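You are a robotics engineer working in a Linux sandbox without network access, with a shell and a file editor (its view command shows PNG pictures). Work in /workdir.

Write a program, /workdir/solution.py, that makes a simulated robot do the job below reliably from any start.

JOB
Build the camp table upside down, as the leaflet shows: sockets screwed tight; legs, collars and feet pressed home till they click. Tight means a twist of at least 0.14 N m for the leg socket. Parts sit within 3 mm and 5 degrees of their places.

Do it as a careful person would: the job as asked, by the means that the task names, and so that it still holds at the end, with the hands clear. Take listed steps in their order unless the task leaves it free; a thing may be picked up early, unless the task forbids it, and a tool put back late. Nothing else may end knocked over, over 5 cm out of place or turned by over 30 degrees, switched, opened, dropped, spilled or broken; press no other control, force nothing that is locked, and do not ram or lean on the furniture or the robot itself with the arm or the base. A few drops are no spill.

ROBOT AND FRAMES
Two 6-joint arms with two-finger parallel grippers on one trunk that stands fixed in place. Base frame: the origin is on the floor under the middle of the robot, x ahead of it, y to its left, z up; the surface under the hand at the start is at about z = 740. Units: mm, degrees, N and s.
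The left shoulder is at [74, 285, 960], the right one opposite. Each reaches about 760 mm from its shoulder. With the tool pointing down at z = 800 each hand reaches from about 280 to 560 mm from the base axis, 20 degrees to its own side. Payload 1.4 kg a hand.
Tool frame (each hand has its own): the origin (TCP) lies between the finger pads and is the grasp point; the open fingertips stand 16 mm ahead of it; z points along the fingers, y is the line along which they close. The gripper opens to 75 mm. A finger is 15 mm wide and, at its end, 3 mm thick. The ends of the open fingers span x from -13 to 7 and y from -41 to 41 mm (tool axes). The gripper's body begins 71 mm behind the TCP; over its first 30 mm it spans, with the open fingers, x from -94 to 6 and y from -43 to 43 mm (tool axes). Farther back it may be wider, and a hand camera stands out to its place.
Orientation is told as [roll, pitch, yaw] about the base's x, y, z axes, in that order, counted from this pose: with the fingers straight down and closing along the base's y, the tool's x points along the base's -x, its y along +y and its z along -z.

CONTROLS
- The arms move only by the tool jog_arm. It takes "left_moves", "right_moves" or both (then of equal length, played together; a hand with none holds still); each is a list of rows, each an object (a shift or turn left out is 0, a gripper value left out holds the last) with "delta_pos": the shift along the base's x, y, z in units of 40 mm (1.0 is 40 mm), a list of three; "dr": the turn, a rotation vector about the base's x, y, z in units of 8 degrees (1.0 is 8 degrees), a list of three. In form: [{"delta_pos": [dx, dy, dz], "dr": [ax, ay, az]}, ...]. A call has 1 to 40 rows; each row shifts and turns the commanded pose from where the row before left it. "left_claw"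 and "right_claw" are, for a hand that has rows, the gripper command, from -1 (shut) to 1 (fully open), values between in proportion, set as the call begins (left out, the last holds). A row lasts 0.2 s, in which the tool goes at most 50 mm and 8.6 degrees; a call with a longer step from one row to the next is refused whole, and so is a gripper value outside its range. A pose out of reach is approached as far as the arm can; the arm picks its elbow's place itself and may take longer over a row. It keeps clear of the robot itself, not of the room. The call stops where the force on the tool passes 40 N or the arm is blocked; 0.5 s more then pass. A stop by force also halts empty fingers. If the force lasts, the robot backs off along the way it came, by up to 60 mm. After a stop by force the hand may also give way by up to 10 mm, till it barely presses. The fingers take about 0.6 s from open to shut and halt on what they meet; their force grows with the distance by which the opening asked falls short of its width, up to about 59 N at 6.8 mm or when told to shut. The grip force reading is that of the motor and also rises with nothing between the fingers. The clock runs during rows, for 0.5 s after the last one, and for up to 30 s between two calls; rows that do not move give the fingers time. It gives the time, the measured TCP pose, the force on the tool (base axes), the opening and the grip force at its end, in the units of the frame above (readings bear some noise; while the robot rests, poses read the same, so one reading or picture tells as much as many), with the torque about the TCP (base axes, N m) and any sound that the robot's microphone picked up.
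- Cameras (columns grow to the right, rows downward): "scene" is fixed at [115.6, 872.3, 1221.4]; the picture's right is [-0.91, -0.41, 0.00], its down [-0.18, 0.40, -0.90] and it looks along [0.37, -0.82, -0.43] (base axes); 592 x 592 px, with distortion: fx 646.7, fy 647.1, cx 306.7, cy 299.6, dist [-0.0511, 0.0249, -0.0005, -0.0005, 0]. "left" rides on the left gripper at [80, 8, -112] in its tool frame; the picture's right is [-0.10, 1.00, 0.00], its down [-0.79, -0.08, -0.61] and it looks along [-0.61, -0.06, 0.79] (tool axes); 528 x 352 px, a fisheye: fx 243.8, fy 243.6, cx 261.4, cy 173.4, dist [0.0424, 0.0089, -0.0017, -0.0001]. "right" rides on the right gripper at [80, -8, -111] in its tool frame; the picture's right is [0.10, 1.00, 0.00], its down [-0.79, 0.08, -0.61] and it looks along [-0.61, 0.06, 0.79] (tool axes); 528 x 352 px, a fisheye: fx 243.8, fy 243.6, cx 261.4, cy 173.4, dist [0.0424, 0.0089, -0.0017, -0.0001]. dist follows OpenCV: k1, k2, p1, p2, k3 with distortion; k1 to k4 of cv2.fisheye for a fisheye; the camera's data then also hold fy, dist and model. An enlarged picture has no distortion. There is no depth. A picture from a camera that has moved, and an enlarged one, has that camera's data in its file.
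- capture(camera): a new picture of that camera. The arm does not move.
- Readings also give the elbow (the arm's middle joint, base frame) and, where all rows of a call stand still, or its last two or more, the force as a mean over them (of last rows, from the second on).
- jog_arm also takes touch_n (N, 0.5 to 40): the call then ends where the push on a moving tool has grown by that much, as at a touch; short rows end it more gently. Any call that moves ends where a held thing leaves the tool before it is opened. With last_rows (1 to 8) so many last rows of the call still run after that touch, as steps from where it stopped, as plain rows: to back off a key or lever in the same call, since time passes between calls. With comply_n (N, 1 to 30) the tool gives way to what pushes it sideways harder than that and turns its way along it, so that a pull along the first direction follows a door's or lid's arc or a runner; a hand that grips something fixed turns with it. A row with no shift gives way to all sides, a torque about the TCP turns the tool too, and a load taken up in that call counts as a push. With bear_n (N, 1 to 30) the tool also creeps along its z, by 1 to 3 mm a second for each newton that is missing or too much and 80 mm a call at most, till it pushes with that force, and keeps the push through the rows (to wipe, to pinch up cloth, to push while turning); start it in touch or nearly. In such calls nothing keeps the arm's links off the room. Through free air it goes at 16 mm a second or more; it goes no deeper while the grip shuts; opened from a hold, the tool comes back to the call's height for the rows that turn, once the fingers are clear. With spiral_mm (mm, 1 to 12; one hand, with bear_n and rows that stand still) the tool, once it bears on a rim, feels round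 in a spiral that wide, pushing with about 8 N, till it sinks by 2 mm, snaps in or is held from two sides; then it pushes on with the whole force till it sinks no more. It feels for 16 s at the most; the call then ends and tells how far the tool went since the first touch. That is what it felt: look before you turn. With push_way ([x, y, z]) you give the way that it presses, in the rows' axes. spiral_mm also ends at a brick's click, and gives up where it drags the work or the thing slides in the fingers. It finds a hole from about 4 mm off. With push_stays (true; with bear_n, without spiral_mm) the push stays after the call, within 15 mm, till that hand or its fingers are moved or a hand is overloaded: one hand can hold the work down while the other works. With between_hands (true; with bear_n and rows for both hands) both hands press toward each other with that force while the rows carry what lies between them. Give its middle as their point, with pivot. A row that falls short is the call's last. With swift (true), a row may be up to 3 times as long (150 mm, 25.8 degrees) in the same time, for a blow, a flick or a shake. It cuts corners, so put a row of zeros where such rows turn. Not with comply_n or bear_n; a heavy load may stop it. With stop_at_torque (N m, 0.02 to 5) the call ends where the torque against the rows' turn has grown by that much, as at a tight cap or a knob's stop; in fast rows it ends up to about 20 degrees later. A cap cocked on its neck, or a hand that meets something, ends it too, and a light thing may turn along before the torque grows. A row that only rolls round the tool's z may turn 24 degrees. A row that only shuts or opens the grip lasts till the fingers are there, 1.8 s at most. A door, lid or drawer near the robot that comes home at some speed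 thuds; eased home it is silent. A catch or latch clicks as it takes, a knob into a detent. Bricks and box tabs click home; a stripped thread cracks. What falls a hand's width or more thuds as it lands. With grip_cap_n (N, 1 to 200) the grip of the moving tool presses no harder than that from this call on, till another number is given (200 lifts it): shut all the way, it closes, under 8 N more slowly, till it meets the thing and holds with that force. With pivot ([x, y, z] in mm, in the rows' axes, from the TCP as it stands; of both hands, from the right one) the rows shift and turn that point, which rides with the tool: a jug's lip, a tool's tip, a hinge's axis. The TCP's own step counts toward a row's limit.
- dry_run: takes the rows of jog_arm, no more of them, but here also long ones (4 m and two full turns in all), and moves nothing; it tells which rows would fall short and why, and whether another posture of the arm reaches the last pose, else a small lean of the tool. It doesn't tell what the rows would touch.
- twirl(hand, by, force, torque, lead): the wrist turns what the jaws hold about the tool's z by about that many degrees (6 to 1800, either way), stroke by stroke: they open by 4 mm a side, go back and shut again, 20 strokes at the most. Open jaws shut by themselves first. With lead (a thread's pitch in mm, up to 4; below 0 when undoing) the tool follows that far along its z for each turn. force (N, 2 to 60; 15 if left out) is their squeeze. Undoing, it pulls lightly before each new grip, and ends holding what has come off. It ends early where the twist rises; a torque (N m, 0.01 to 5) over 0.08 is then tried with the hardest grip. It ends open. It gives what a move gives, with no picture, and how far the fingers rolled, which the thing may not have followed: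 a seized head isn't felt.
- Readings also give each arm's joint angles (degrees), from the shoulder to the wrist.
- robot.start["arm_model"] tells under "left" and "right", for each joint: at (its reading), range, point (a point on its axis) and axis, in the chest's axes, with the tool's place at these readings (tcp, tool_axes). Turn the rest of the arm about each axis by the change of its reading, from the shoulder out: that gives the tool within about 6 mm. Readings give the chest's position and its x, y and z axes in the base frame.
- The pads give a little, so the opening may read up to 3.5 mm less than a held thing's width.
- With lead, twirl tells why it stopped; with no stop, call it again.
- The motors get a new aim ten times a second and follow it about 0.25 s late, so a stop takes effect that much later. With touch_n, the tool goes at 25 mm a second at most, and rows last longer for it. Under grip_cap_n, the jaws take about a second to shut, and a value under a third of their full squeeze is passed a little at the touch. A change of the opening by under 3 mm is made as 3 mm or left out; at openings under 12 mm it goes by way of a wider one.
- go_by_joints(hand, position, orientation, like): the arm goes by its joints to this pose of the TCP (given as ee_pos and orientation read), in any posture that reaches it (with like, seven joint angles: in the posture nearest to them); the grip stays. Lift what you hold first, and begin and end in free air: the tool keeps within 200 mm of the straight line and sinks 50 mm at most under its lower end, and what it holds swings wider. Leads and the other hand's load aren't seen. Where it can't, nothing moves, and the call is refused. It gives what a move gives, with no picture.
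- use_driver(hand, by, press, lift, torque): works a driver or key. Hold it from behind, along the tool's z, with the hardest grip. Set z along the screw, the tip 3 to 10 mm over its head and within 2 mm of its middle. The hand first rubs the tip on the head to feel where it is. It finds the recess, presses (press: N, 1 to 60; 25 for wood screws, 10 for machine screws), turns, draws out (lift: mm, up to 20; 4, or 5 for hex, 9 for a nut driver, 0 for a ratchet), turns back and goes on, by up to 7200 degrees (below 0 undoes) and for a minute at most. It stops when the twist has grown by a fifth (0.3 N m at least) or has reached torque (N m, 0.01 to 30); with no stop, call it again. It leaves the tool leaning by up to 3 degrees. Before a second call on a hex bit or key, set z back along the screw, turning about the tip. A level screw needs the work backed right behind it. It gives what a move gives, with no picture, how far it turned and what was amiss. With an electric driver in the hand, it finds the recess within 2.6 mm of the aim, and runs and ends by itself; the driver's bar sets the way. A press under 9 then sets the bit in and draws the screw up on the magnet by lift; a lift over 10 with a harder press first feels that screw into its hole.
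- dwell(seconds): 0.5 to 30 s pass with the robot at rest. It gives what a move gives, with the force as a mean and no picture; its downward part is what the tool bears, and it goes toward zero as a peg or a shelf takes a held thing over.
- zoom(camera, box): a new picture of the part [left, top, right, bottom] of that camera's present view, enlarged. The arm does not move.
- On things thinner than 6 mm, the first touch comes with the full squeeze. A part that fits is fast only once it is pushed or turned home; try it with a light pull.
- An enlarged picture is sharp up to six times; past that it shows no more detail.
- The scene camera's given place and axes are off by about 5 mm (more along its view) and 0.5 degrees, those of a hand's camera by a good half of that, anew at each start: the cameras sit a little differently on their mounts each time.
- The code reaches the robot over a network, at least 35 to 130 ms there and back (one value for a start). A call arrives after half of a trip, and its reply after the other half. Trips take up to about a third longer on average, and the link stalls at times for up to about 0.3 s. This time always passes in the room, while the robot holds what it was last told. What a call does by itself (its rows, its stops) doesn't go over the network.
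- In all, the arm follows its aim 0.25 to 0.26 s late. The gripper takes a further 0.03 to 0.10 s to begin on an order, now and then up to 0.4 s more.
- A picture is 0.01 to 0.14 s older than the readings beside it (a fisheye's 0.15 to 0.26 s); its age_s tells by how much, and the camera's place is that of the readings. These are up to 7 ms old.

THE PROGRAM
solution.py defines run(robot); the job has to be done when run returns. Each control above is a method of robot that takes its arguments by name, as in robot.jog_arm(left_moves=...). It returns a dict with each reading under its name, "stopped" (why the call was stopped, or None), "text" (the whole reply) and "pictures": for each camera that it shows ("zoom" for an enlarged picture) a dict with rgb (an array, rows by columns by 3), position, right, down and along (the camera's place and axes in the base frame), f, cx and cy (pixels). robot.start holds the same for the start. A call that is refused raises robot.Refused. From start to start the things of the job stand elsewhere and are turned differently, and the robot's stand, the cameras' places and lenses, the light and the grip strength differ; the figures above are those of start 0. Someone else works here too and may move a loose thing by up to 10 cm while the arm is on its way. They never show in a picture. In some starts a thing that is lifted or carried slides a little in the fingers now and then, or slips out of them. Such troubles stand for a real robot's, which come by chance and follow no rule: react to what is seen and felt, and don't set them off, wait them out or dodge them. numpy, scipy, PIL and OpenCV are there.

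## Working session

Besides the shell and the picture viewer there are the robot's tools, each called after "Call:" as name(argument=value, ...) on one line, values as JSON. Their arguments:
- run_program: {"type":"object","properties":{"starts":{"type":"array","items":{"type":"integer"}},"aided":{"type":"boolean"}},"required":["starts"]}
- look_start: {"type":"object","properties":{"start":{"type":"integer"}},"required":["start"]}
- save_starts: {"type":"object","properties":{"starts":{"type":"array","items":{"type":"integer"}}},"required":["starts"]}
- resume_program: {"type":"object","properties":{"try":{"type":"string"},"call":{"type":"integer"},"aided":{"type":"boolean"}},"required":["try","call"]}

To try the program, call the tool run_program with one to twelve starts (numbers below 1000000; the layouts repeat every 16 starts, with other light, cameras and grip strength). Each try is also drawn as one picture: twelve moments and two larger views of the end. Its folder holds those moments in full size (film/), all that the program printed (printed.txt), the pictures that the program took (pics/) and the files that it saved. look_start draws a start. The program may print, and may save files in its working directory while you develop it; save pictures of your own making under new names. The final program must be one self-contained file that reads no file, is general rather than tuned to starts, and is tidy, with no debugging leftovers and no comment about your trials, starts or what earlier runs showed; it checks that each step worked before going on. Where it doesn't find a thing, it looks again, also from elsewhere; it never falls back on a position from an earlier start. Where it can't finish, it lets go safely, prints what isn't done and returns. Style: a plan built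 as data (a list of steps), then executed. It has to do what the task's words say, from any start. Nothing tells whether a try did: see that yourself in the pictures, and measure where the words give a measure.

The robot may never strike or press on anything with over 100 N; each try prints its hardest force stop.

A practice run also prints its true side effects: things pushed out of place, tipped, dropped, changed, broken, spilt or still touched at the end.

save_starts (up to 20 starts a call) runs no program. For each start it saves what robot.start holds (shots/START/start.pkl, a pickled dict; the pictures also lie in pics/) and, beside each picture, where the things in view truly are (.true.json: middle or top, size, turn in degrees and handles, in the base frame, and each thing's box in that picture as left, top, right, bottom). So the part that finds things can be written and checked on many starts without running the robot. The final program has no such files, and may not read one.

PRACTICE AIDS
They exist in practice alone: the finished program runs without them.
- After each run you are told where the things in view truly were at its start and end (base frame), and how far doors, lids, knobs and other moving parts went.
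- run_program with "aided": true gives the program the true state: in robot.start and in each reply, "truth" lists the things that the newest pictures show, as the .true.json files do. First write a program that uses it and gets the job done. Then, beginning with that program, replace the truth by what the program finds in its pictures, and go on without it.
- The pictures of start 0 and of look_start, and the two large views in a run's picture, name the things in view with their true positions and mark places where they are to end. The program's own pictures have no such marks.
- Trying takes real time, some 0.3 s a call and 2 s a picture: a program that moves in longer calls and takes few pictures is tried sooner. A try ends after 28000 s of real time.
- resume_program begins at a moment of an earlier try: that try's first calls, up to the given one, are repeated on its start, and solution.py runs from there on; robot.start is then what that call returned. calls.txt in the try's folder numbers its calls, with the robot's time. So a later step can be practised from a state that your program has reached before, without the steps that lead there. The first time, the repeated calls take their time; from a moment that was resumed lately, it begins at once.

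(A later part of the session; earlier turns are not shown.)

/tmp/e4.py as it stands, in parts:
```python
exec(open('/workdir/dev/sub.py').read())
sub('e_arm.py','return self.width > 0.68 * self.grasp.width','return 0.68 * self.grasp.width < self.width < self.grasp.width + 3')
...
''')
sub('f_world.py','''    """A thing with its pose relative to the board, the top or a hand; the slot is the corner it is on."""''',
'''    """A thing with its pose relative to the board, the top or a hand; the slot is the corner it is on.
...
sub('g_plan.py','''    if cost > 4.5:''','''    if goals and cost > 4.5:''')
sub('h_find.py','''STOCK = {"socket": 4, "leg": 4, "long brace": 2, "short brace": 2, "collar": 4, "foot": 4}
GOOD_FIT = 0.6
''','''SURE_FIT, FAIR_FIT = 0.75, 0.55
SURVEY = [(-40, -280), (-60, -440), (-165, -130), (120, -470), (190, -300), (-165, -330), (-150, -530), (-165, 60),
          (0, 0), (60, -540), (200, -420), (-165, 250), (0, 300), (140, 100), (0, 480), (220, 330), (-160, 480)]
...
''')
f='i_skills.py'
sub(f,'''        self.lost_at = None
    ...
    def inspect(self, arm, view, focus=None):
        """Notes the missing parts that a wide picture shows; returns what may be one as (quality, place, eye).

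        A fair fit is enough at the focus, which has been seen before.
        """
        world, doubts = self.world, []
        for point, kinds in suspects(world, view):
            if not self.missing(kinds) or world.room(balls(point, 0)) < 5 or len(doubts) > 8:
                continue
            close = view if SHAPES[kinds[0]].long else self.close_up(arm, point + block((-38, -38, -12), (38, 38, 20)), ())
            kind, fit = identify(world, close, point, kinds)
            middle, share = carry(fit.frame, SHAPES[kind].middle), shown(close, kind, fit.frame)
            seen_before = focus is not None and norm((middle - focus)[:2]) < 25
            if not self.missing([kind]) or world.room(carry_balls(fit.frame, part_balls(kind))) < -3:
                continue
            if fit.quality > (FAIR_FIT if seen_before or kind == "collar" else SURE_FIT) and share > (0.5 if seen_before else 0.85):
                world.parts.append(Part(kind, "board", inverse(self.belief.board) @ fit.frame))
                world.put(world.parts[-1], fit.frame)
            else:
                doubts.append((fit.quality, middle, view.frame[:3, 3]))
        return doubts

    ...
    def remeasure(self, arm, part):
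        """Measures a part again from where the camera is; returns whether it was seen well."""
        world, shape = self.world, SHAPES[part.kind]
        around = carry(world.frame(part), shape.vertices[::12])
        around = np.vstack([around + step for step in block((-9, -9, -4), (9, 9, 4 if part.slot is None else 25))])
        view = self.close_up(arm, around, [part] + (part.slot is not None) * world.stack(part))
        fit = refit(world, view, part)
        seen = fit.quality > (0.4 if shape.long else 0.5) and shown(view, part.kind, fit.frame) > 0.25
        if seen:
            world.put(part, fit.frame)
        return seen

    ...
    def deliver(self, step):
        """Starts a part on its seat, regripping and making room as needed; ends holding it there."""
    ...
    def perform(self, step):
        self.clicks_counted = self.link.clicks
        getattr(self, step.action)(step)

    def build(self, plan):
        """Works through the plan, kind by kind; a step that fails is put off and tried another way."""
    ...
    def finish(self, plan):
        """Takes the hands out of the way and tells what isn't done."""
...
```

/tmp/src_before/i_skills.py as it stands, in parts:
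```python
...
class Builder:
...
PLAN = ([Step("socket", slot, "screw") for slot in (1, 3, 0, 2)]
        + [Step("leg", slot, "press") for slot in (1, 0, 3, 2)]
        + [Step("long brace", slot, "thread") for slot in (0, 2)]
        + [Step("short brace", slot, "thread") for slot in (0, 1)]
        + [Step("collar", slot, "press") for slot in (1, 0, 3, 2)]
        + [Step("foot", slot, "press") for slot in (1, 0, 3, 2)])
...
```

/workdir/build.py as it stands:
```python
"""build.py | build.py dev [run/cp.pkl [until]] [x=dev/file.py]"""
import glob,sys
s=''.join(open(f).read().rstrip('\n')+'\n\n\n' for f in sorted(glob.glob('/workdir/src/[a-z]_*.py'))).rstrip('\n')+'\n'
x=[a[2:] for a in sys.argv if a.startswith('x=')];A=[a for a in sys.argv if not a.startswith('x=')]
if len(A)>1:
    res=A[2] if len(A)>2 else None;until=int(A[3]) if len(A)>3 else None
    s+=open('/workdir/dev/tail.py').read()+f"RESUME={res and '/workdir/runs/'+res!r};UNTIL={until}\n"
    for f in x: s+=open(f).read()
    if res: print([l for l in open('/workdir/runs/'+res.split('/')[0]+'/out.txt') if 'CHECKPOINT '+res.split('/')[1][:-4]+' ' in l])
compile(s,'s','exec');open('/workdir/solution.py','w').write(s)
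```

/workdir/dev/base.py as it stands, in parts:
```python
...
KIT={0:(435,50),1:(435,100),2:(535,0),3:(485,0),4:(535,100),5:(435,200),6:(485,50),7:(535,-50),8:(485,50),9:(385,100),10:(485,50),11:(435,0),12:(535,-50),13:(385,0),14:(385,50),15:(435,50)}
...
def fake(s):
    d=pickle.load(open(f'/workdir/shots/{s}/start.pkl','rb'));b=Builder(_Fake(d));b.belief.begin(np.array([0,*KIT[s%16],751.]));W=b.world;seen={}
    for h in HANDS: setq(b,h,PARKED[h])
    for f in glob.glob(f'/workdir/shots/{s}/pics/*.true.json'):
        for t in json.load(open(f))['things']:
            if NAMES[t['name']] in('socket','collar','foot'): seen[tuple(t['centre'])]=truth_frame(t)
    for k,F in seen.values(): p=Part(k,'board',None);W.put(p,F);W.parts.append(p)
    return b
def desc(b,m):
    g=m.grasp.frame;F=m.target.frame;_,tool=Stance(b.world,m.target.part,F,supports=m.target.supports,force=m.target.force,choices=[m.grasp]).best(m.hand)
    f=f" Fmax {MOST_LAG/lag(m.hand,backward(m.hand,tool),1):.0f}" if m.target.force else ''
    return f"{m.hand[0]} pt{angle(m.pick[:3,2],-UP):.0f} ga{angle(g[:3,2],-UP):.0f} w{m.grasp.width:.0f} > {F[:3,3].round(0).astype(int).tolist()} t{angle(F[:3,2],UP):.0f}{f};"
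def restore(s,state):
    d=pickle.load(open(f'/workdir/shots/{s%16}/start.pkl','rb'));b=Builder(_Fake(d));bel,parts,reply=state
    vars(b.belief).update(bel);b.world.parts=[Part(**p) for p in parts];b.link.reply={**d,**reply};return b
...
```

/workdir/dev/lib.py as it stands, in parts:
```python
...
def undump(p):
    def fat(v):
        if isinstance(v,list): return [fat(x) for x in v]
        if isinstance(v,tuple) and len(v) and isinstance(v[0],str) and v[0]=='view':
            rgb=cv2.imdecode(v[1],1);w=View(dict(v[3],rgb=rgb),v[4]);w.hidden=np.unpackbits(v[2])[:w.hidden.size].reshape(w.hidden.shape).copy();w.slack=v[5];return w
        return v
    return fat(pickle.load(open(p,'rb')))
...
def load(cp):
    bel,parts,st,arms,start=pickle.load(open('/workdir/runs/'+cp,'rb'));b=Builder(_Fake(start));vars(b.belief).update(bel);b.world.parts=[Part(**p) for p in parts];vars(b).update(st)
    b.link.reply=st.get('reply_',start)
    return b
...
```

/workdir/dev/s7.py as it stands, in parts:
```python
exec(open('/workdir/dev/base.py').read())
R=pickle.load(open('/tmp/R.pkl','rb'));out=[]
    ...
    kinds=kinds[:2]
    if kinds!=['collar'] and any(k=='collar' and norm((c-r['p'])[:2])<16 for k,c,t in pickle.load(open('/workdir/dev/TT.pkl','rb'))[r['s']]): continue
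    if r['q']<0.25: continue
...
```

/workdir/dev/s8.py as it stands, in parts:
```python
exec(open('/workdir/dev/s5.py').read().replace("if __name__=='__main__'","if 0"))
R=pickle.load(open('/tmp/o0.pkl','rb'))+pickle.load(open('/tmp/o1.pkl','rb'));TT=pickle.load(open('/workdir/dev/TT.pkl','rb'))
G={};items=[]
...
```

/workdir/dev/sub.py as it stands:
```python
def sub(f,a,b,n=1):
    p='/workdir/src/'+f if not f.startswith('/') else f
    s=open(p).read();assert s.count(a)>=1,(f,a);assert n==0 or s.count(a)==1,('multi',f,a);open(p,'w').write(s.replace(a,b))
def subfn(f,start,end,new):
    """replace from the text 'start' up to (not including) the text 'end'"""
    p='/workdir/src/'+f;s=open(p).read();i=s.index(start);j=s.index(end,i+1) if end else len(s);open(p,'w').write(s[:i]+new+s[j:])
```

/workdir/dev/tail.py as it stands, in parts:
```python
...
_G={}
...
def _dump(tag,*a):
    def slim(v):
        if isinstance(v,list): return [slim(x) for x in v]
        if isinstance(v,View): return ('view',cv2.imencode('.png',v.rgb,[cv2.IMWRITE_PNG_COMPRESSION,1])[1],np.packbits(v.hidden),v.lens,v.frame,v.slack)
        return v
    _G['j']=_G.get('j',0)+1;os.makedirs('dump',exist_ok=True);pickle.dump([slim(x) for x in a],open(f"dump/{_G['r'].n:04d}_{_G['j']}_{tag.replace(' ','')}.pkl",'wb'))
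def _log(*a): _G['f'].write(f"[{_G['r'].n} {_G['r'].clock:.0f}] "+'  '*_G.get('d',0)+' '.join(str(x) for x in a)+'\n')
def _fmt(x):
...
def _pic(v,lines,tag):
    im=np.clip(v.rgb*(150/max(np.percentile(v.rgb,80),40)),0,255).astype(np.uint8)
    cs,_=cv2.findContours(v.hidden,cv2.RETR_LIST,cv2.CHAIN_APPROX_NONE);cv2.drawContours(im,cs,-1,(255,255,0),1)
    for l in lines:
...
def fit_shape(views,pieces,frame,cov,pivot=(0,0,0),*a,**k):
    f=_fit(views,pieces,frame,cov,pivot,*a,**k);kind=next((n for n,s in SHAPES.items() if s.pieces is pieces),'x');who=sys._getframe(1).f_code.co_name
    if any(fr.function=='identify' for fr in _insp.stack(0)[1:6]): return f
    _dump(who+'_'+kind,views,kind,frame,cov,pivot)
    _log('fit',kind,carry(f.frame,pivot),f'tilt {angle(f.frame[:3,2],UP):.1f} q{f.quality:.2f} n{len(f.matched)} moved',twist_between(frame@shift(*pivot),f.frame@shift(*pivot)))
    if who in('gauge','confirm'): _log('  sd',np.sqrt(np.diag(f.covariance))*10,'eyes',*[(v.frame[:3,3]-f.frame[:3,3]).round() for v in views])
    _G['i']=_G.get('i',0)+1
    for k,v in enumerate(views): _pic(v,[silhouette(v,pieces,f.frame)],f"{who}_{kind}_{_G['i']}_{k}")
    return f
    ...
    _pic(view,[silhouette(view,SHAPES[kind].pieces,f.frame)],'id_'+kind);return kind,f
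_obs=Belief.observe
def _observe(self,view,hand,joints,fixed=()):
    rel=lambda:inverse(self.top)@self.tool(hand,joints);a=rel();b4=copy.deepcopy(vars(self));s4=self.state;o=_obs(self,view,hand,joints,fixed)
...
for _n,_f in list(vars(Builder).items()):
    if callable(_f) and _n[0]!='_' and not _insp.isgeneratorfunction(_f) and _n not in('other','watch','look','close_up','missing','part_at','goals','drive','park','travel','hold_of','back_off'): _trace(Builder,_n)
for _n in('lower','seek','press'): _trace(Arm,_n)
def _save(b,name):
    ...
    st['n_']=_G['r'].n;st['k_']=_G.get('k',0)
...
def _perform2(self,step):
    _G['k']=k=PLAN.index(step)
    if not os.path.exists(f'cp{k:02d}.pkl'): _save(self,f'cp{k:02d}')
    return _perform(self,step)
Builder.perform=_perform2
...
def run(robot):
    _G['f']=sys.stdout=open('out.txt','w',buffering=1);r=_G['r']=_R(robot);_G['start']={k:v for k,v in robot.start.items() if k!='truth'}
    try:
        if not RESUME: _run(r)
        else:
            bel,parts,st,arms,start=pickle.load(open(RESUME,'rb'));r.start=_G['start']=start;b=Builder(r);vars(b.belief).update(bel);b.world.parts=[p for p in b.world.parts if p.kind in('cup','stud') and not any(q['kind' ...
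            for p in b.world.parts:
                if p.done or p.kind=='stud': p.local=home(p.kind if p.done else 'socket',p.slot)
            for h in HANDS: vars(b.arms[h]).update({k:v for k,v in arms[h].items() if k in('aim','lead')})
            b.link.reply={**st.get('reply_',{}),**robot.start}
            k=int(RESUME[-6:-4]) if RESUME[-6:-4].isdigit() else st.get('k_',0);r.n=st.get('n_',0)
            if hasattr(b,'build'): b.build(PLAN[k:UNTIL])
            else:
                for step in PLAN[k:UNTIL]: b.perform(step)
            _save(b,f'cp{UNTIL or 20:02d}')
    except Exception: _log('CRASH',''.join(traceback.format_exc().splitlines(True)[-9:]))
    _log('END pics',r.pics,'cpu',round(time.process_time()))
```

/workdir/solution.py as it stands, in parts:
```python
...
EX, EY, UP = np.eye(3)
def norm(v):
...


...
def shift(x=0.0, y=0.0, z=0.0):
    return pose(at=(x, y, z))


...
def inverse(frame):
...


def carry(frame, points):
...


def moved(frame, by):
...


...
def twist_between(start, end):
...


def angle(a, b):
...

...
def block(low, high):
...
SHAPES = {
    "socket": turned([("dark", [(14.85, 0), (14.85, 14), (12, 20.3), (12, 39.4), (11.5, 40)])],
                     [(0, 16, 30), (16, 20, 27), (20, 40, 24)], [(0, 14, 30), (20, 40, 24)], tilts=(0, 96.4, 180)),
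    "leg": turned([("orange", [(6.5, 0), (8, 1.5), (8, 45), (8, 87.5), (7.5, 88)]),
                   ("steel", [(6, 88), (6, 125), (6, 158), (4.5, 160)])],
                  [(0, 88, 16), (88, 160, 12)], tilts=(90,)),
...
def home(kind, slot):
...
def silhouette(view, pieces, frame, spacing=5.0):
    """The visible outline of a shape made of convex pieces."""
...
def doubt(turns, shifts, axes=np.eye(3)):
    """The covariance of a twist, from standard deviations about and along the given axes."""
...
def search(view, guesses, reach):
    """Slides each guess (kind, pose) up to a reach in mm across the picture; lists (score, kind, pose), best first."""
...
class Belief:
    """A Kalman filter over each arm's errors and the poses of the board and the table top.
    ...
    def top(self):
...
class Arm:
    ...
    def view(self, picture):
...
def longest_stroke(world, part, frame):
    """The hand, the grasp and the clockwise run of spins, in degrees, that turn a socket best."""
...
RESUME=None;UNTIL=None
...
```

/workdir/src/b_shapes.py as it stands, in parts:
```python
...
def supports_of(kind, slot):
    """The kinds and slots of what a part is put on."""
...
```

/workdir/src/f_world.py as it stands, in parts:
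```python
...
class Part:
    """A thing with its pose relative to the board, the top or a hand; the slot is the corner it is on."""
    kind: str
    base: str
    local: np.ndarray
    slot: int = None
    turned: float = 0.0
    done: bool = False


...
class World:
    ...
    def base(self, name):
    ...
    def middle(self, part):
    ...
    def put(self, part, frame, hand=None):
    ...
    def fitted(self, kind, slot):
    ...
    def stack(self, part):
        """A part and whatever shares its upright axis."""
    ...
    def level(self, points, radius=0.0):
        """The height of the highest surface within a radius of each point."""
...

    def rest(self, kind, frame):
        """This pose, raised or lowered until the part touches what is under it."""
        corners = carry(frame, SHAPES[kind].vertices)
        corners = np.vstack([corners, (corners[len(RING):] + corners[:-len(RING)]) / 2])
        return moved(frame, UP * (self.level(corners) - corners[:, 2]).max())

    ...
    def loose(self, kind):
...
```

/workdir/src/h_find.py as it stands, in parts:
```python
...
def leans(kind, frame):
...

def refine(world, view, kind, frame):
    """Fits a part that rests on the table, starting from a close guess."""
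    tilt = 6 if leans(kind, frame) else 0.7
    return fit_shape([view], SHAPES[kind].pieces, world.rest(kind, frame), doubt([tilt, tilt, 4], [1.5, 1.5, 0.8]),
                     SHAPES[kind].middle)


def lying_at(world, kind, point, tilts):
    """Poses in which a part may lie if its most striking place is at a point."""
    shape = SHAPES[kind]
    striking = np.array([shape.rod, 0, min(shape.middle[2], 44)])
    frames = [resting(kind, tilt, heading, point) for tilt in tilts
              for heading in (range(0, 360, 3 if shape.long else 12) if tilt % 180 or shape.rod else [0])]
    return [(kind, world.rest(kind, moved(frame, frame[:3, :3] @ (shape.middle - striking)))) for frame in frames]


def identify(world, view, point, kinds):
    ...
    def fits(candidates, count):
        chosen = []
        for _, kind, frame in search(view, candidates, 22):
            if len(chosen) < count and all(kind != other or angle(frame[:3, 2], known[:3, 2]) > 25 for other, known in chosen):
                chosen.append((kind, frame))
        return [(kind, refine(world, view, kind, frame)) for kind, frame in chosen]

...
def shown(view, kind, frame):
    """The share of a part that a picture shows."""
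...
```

View /tmp/w.png

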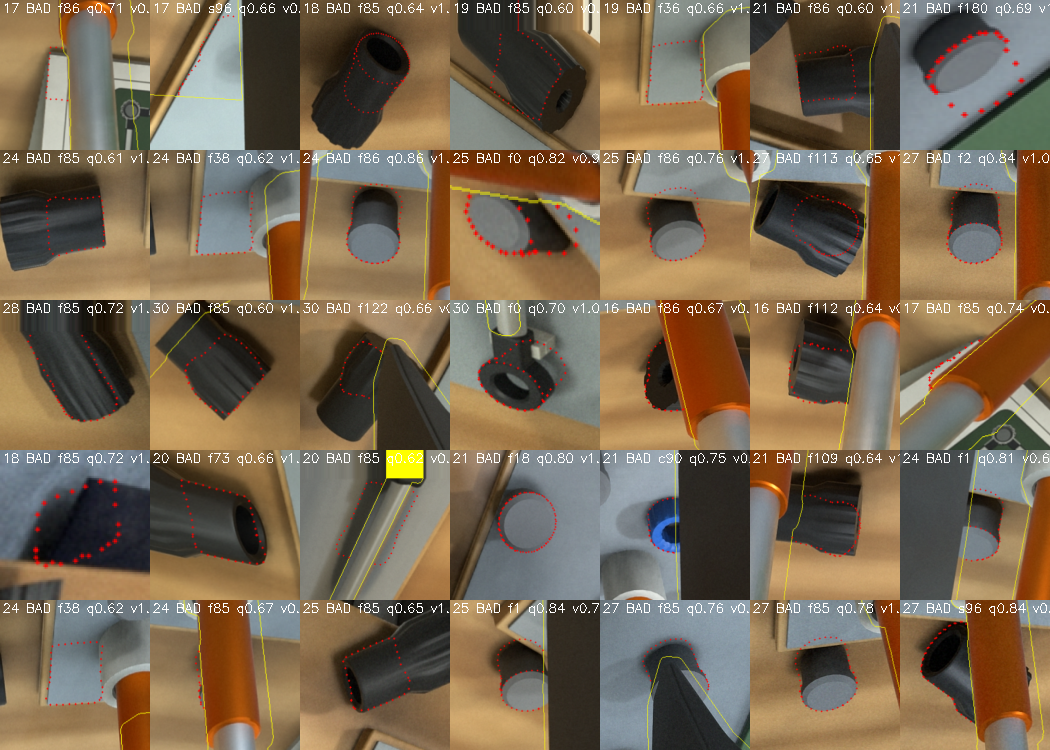

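```bash
cd /workdir; python /tmp/e4.py; cat > /tmp/e5.py <<'E'
exec(open('/workdir/dev/sub.py').read())
subfn('h_find.py','def refine(','def lying_at(','''def refine(world, view, kind, frame):
    """Fits a part from a close guess, which first sinks along the line of sight till it rests on something."""
    sight = carry(frame, SHAPES[kind].middle) - view.frame[:3, 3]
    tries = (moved(frame, sight / sight[2] * rise) for rise in range(-18, 19))
    frame = next((low for low in tries if world.rest(kind, low, -1.5)[2, 3] < low[2, 3] + 0.5), frame)
    tilt = 6 if leans(kind, frame) else 0.7
    return fit_shape([view], SHAPES[kind].pieces, world.rest(kind, frame, -1.5), doubt([tilt, tilt, 4], [1.5, 1.5, 0.8]),
                     SHAPES[kind].middle)


''')
sub('f_world.py','def rest(self, kind, frame):','def rest(self, kind, frame, radius=0.0):')
sub('f_world.py','(self.level(corners) - corners[:, 2])','(self.level(corners, radius) - corners[:, 2])')
sub('h_find.py','search(view, candidates, 22)','search(view, candidates, 28)')
sub('h_find.py','SURE_FIT, FAIR_FIT = 0.75, 0.55\n','FAIR_FIT = {"socket": 0.58, "leg": 0.5, "long brace": 0.55, "short brace": 0.55, "collar": 0.45, "foot": 0.68}\n')
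f='i_skills.py'
sub(f,'block((-38, -38, -12), (38, 38, 20))','block((-44, -44, -12), (44, 44, 20))')
sub(f,'fit.quality > (FAIR_FIT if seen_before or kind == "collar" else SURE_FIT) and','fit.quality > FAIR_FIT[kind] + 0.13 * (not seen_before) and')
sub(f,'fit.quality > (0.4 if shape.long else 0.5) and','fit.quality > FAIR_FIT[part.kind] - 0.12 and')
sub(f,'''                world.parts.append(Part(kind, "board", inverse(self.belief.board) @ fit.frame))
''','''                world.parts.append(Part(kind))
''')
sub('f_world.py','''    base: str
    local: np.ndarray
''','''    base: str = "board"
    local: np.ndarray = None
''')
t='/workdir/dev/tail.py'
sub(t,"'hold_of','back_off')","'hold_of','back_off','nearer_arm','attempt','left_on','carry_out','build')")
sub(t,"if who in('gauge','confirm')","if who in('gauge',)")
sub(t,"    _dump(who+'_'+kind,views,kind,frame,cov,pivot)\n","    if any(fr.function=='refit' for fr in _insp.stack(0)[1:4]): return f\n    _dump(who+'_'+kind,views,kind,frame,cov,pivot)\n")
sub(t,"_obs=Belief.observe\n","""_refit=refit
def refit(world,view,part):
    F=world.frame(part);f=_refit(world,view,part);k=part.kind;m=shift(*SHAPES[k].middle)
    _log('refit',k,carry(f.frame,SHAPES[k].middle),f'tilt {angle(f.frame[:3,2],UP):.1f} q{f.quality:.2f} v{shown(view,k,f.frame):.1f} moved',twist_between(F@m,f.frame@m))
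    _dump('refit_'+k,view,k,F,copy.deepcopy(vars(world.belief)),part.slot);_pic(view,[silhouette(view,SHAPES[k].pieces,f.frame)],'refit_'+k);return f
_route=route
def route(world,part,goals):
    t=time.process_time();m=_route(world,part,goals);_log('route',part.kind,world.middle(part),_fmt(m),f'{time.process_time()-t:.0f}s');return m
_obs=Belief.observe
""")
sub(t,"            else:\n                for step in PLAN[k:UNTIL]: b.perform(step)\n","            if not UNTIL: b.finish(PLAN)\n")
sub(t,"            for p in b.world.parts:\n                if p.done or p.kind=='stud': p.local=home(p.kind if p.done else 'socket',p.slot)\n","")
sub(t,"            if hasattr(b,'build'): b.build(PLAN[k:UNTIL])\n","            b.build([s for s in PLAN[:UNTIL] if not getattr(b.world.fitted(s.kind,s.slot),'done',0)])\n")
sub(t,"    if not os.path.exists(f'cp{k:02d}.pkl'): _save(self,f'cp{k:02d}')\n","    _G['c']=c=_G.get('c',-1)+1;_save(self,f'cp{c:02d}')\n")
sub(t,"_save(b,f'cp{UNTIL or 20:02d}')","_save(b,'cp99')")
sub(t,"k=int(RESUME[-6:-4]) if RESUME[-6:-4].isdigit() else st.get('k_',0);r.n","r.n")
E
python /tmp/e5.py; python build.py dev; python -m pyflakes solution.py 2>&1 | head; cat > dev/t20.py <<'E'
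exec(open('/workdir/dev/base.py').read())
TT=pickle.load(open('/workdir/dev/TT.pkl','rb'))
R=pickle.load(open('/tmp/o0.pkl','rb'))+pickle.load(open('/tmp/o1.pkl','rb'))
def full(s):
    b=fake(s%16);W=b.world
    for k,c,t in TT.get(s,[]):
        if all(norm(W.middle(p)-carry(b.belief.board,c))>15 for p in W.parts):
            r=max([r for r in R if r['s']==s and r['kind']==k and norm(r['c']-c)<5],key=lambda r:r['q']);B=restore(s,undump(r['f'])[2])
            W.parts.append(Part(k,'board',inverse(B.belief.board)@r['fit'].frame))
    return b
for s in map(int,sys.argv[1:]):
    b=full(s);W=b.world;print('start',s,KIT[s%16],flush=True)
    def shift_aside(part,m):
        print('    aside',part.kind,W.middle(part).round(),desc(b,m),flush=True);W.put(part,m.target.frame);part.slot=m.target.supports[0].slot if m.target.supports else None
    def carry_out(part,m):
        print('    final',part.kind,W.middle(part).round(),desc(b,m),flush=True);return None,None
    b.shift_aside=shift_aside;b.carry_out=carry_out;b.survey=lambda k:None
    for step in PLAN:
        t=time.time();p=W.fitted(step.kind,step.slot);H=W.belief.top@home(step.kind,step.slot)
        try: p=p or b.deliver(step)[0]
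        except Setback as e:
            print('  FAIL',step.kind,step.slot,e);p=(W.loose(step.kind) or [None])[0]
            if p is None: p=Part(step.kind);W.parts.append(p)
        W.put(p,H);p.slot=step.slot;p.done=True
        if time.time()-t>15: print('  slow',round(time.time()-t))
        if step.kind=='socket':
            try: st=longest_stroke(W,p,H);print('     stroke',st[0],round(angle(st[1].frame[:3,2],-UP)),st[2][0]-st[2][-1])
            except Setback as e: print('  FAIL',e)
E
(timeout 560 python dev/t20.py 28 30 > /tmp/p0.txt 2>&1 & timeout 560 python dev/t20.py 21 27 > /tmp/p1.txt 2>&1; wait); cat /tmp/p0.txt /tmp/p1.txt | grep -v -e 'final leg' -e 'final foot' | cut -c1-140
```

```text
python3.13: No module named pyflakes
start 28 (535, -50)
    final socket [ 513. -325.  765.] r pt60 ga60 w24 > [620, 80, 757] t0;
     stroke left 50 110.0
    aside socket [ 585. -493.  754.] r pt80 ga80 w30 > [418, -264, 767] t96;
    final socket [ 418. -284.  765.] r pt60 ga60 w24 > [450, 80, 757] t0;
     stroke left 0 170.0
    aside socket [ 506. -514.  756.] r pt100 ga100 w30 > [418, -264, 767] t96;
    final socket [ 418. -284.  765.] r pt60 ga60 w24 > [620, -180, 757] t0;
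     stroke right 40 110.0
  FAIL socket 2 no socket can be reached
     stroke right 0 170.0
    final long brace [535. 277. 763.] l pt52 ga52 w7 > [620, -50, 860] t0;
    final long brace [535. 335. 763.] l pt30 ga30 w7 > [450, -50, 860] t0;
    final short brace [535. 161. 763.] l pt60 ga60 w7 > [535, -180, 870] t0;
    final short brace [535. 219. 763.] l pt30 ga30 w7 > [535, 80, 870] t0;
    aside collar [ 476. -241.  757.] r pt50 ga50 w22 > [405, 171, 751] t0;
    final collar [405. 171. 757.] l pt50 ga50 w22 > [620, 80, 881] t0 Fmax 10;
    final collar [ 521. -371.  757.] r pt40 ga40 w22 > [620, -180, 881] t0 Fmax 13;
    final collar [ 390. -202.  757.] l pt40 ga40 w22 > [450, 80, 881] t0 Fmax 17;
    final collar [ 491. -434.  756.] r pt20 ga20 w22 > [450, -180, 881] t0 Fmax 29;
start 30 (385, 50)
    aside socket [ 447. -181.  765.] r pt120 ga120 w30 > [399, -16, 773] t96;
    final socket [385.  -2. 771.] l pt50 ga50 w24 > [470, 180, 757] t0;
     stroke left 0 170.0
    aside socket [ 203. -374.  754.] r pt90 ga90 w40 > [399, -16, 773] t96;
    final socket [385.  -2. 771.] r pt60 ga60 w24 > [300, 180, 757] t0;
     stroke left 0 170.0
    aside socket [ 560. -374.  755.] r pt70 ga70 w30 > [399, 12, 773] t96;
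    final socket [385.  -2. 771.] r pt50 ga50 w24 > [470, -80, 757] t0;
     stroke right 10 110.0
    aside socket [ 305. -396.  754.] r pt90 ga90 w30 > [399, 12, 773] t96;
    final socket [385.  -2. 771.] l pt60 ga60 w24 > [300, -80, 757] t0;
     stroke right 0 170.0
    final long brace [385. 377. 763.] l pt21 ga21 w7 > [470, 50, 860] t0;
    final long brace [385. 435. 763.] l pt15 ga15 w7 > [300, 50, 860] t0;
    final short brace [385. 261. 763.] l pt30 ga30 w7 > [385, -80, 870] t0;
    final short brace [385. 319. 763.] l pt15 ga15 w7 > [385, 180, 870] t0;
    final collar [ 318. -152.  757.] l pt20 ga20 w22 > [470, 180, 881] t0 Fmax 23;
    final collar [ 454. -283.  757.] r pt20 ga20 w22 > [470, -80, 881] t0 Fmax 24;
  FAIL collar 3 no collar can be reached
  FAIL collar 2 no collar can be found
start 21 (435, 200)
    final socket [282. 217. 765.] l pt60 ga60 w24 > [520, 330, 757] t0;
     stroke left 10 170.0
    aside socket [ 419. -258.  754.] r pt100 ga100 w30 > [422, -93, 767] t96;
    final socket [422. -73. 765.] l pt50 ga50 w24 > [350, 330, 757] t0;
     stroke left 0 170.0
    final socket [ 476. -275.  754.] r pt50 ga50 w24 > [520, 70, 757] t0;
     stroke left 30 160.0
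    aside socket [ 631. -115.  754.] r pt62 ga62 w40 > [436, -87, 767] t96;
    final socket [422. -73. 765.] l pt50 ga50 w24 > [350, 70, 757] t0;
     stroke left 0 170.0
    final long brace [435. 527. 763.] l pt15 ga15 w7 > [520, 200, 860] t0;
    final long brace [435. 585. 763.] l pt15 ga15 w7 > [350, 200, 860] t0;
    final short brace [435. 411. 763.] l pt15 ga15 w7 > [435, 70, 870] t0;
    final short brace [435. 469. 763.] l pt15 ga15 w7 > [435, 330, 870] t0;
    final collar [290. 145. 757.] l pt20 ga20 w22 > [520, 330, 881] t0 Fmax 24;
    final collar [390. -12. 757.] l pt30 ga30 w22 > [520, 70, 881] t0 Fmax 18;
    final collar [ 513. -123.  757.] l pt50 ga50 w22 > [350, 330, 881] t0 Fmax 32;
    final collar [ 443. -185.  756.] r pt30 ga30 w22 > [350, 70, 881] t0 Fmax 20;
start 27 (435, 0)
    final socket [ 237. -100.  760.] l pt20 ga20 w24 > [520, 130, 757] t0;
     stroke left 10 170.0
    aside socket [ 313. -220.  766.] r pt80 ga80 w30 > [449, -14, 773] t96;
    final socket [435.   0. 771.] l pt50 ga50 w24 > [350, 130, 757] t0;
     stroke left 0 170.0
    aside socket [ 298. -294.  765.] r pt100 ga100 w30 > [435, -280, 767] t96;
    final socket [ 435. -260.  765.] r pt60 ga60 w24 > [520, -130, 757] t0;
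     stroke right 30 130.0
    aside leg [ 550. -326.  831.] r pt30 ga30 w12 > [520, -130, 775] t0;
    aside socket [ 615. -301.  754.] r pt70 ga70 w34 > [449, 14, 773] t96;
    final socket [435.   0. 771.] r pt50 ga50 w24 > [350, -130, 757] t0;
     stroke right 0 170.0
    final long brace [435. 327. 763.] l pt33 ga33 w7 > [520, 0, 860] t0;
    final long brace [435. 385. 763.] l pt15 ga15 w7 > [350, 0, 860] t0;
    final short brace [435. 211. 763.] l pt47 ga47 w7 > [435, -130, 870] t0;
    final short brace [435. 269. 763.] l pt15 ga15 w7 > [435, 130, 870] t0;
    final collar [ 371. -220.  757.] l pt40 ga40 w22 > [520, 130, 881] t0 Fmax 15;
    final collar [ 390. -326.  757.] r pt30 ga30 w22 > [520, -130, 881] t0 Fmax 19;
    final collar [ 392. -385.  756.] r pt30 ga30 w22 > [350, 130, 881] t0 Fmax 17;
    final collar [ 588. -489.  746.] r pt30 ga30 w22 > [350, -130, 881] t0 Fmax 28;
```

```bash
cd /workdir; cat > dev/lint.py <<'E'
import ast,builtins,dis,glob,re,types
s=''.join(open(f).read()+'\n' for f in sorted(glob.glob('/workdir/src/[a-z]_*.py')));g={};c=compile(s,'s','exec');exec(c,g)
used=set()
def walk(c):
    for i in dis.get_instructions(c):
        if i.opname in('LOAD_GLOBAL','LOAD_NAME'):
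            used.add(i.argval)
            if i.opname=='LOAD_GLOBAL' and i.argval not in g and not hasattr(builtins,i.argval): print('undefined',i.argval,c.co_name)
    for k in c.co_consts:
        if isinstance(k,types.CodeType): walk(k)
walk(c);print('unused',[n for n in g if n not in used and n[:2]!='__'])
t=ast.parse(s);defs={n.name for n in ast.walk(t) if isinstance(n,ast.FunctionDef)}|{n.attr for n in ast.walk(t) if isinstance(n,ast.Attribute) and isinstance(n.ctx,ast.Store)}|{n.id for n in ast.walk(t) if isinstance(n,ast.Name) and isinstance(n.ctx,ast.Store)}
at={n.attr for n in ast.walk(t) if isinstance(n,ast.Attribute)}
print('no attr',{n.attr for n in ast.walk(t) if isinstance(n,ast.Attribute) and re.search(r'(self|world|arm|belief|part|shape|view|builder)$',ast.unparse(n.value)) and n.attr not in defs})
print('unused methods',[f.name for k in ast.walk(t) if isinstance(k,ast.ClassDef) for f in k.body if isinstance(f,ast.FunctionDef) and f.name not in at and f.name[:2]!='__'])
print('lines',s.count('\n'),'long',[len(l) for l in s.split('\n') if len(l)>130])
E
python dev/lint.py; cat >> dev/tail.py <<'E'
def _attempt(self,action,*a):
    try: action(*a)
    except Setback as e: _log('FAILED',getattr(action,'__name__',''),*map(_fmt,a),e);return False
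    except Exception:
        _log('CRASH',''.join(traceback.format_exc().splitlines(True)[-9:]));return False
    return True
Builder.attempt=_attempt
_build=Builder.build
def _build2(self,plan):
    for _,steps in itertools.groupby(plan,lambda s:s.kind):
        _build(self,[s for s in steps if all((p:=self.world.fitted(*k)) and (p.done or p.kind=='stud') for k in supports_of(s.kind,s.slot))])
Builder.build=_build2;ATTEMPTS=3
E
python build.py dev
```

```text
unused ['swing', 'run']
no attr set()
unused methods ['screw', 'thread']
lines 2286 long [132, 131, 134, 139, 144, 133]
```

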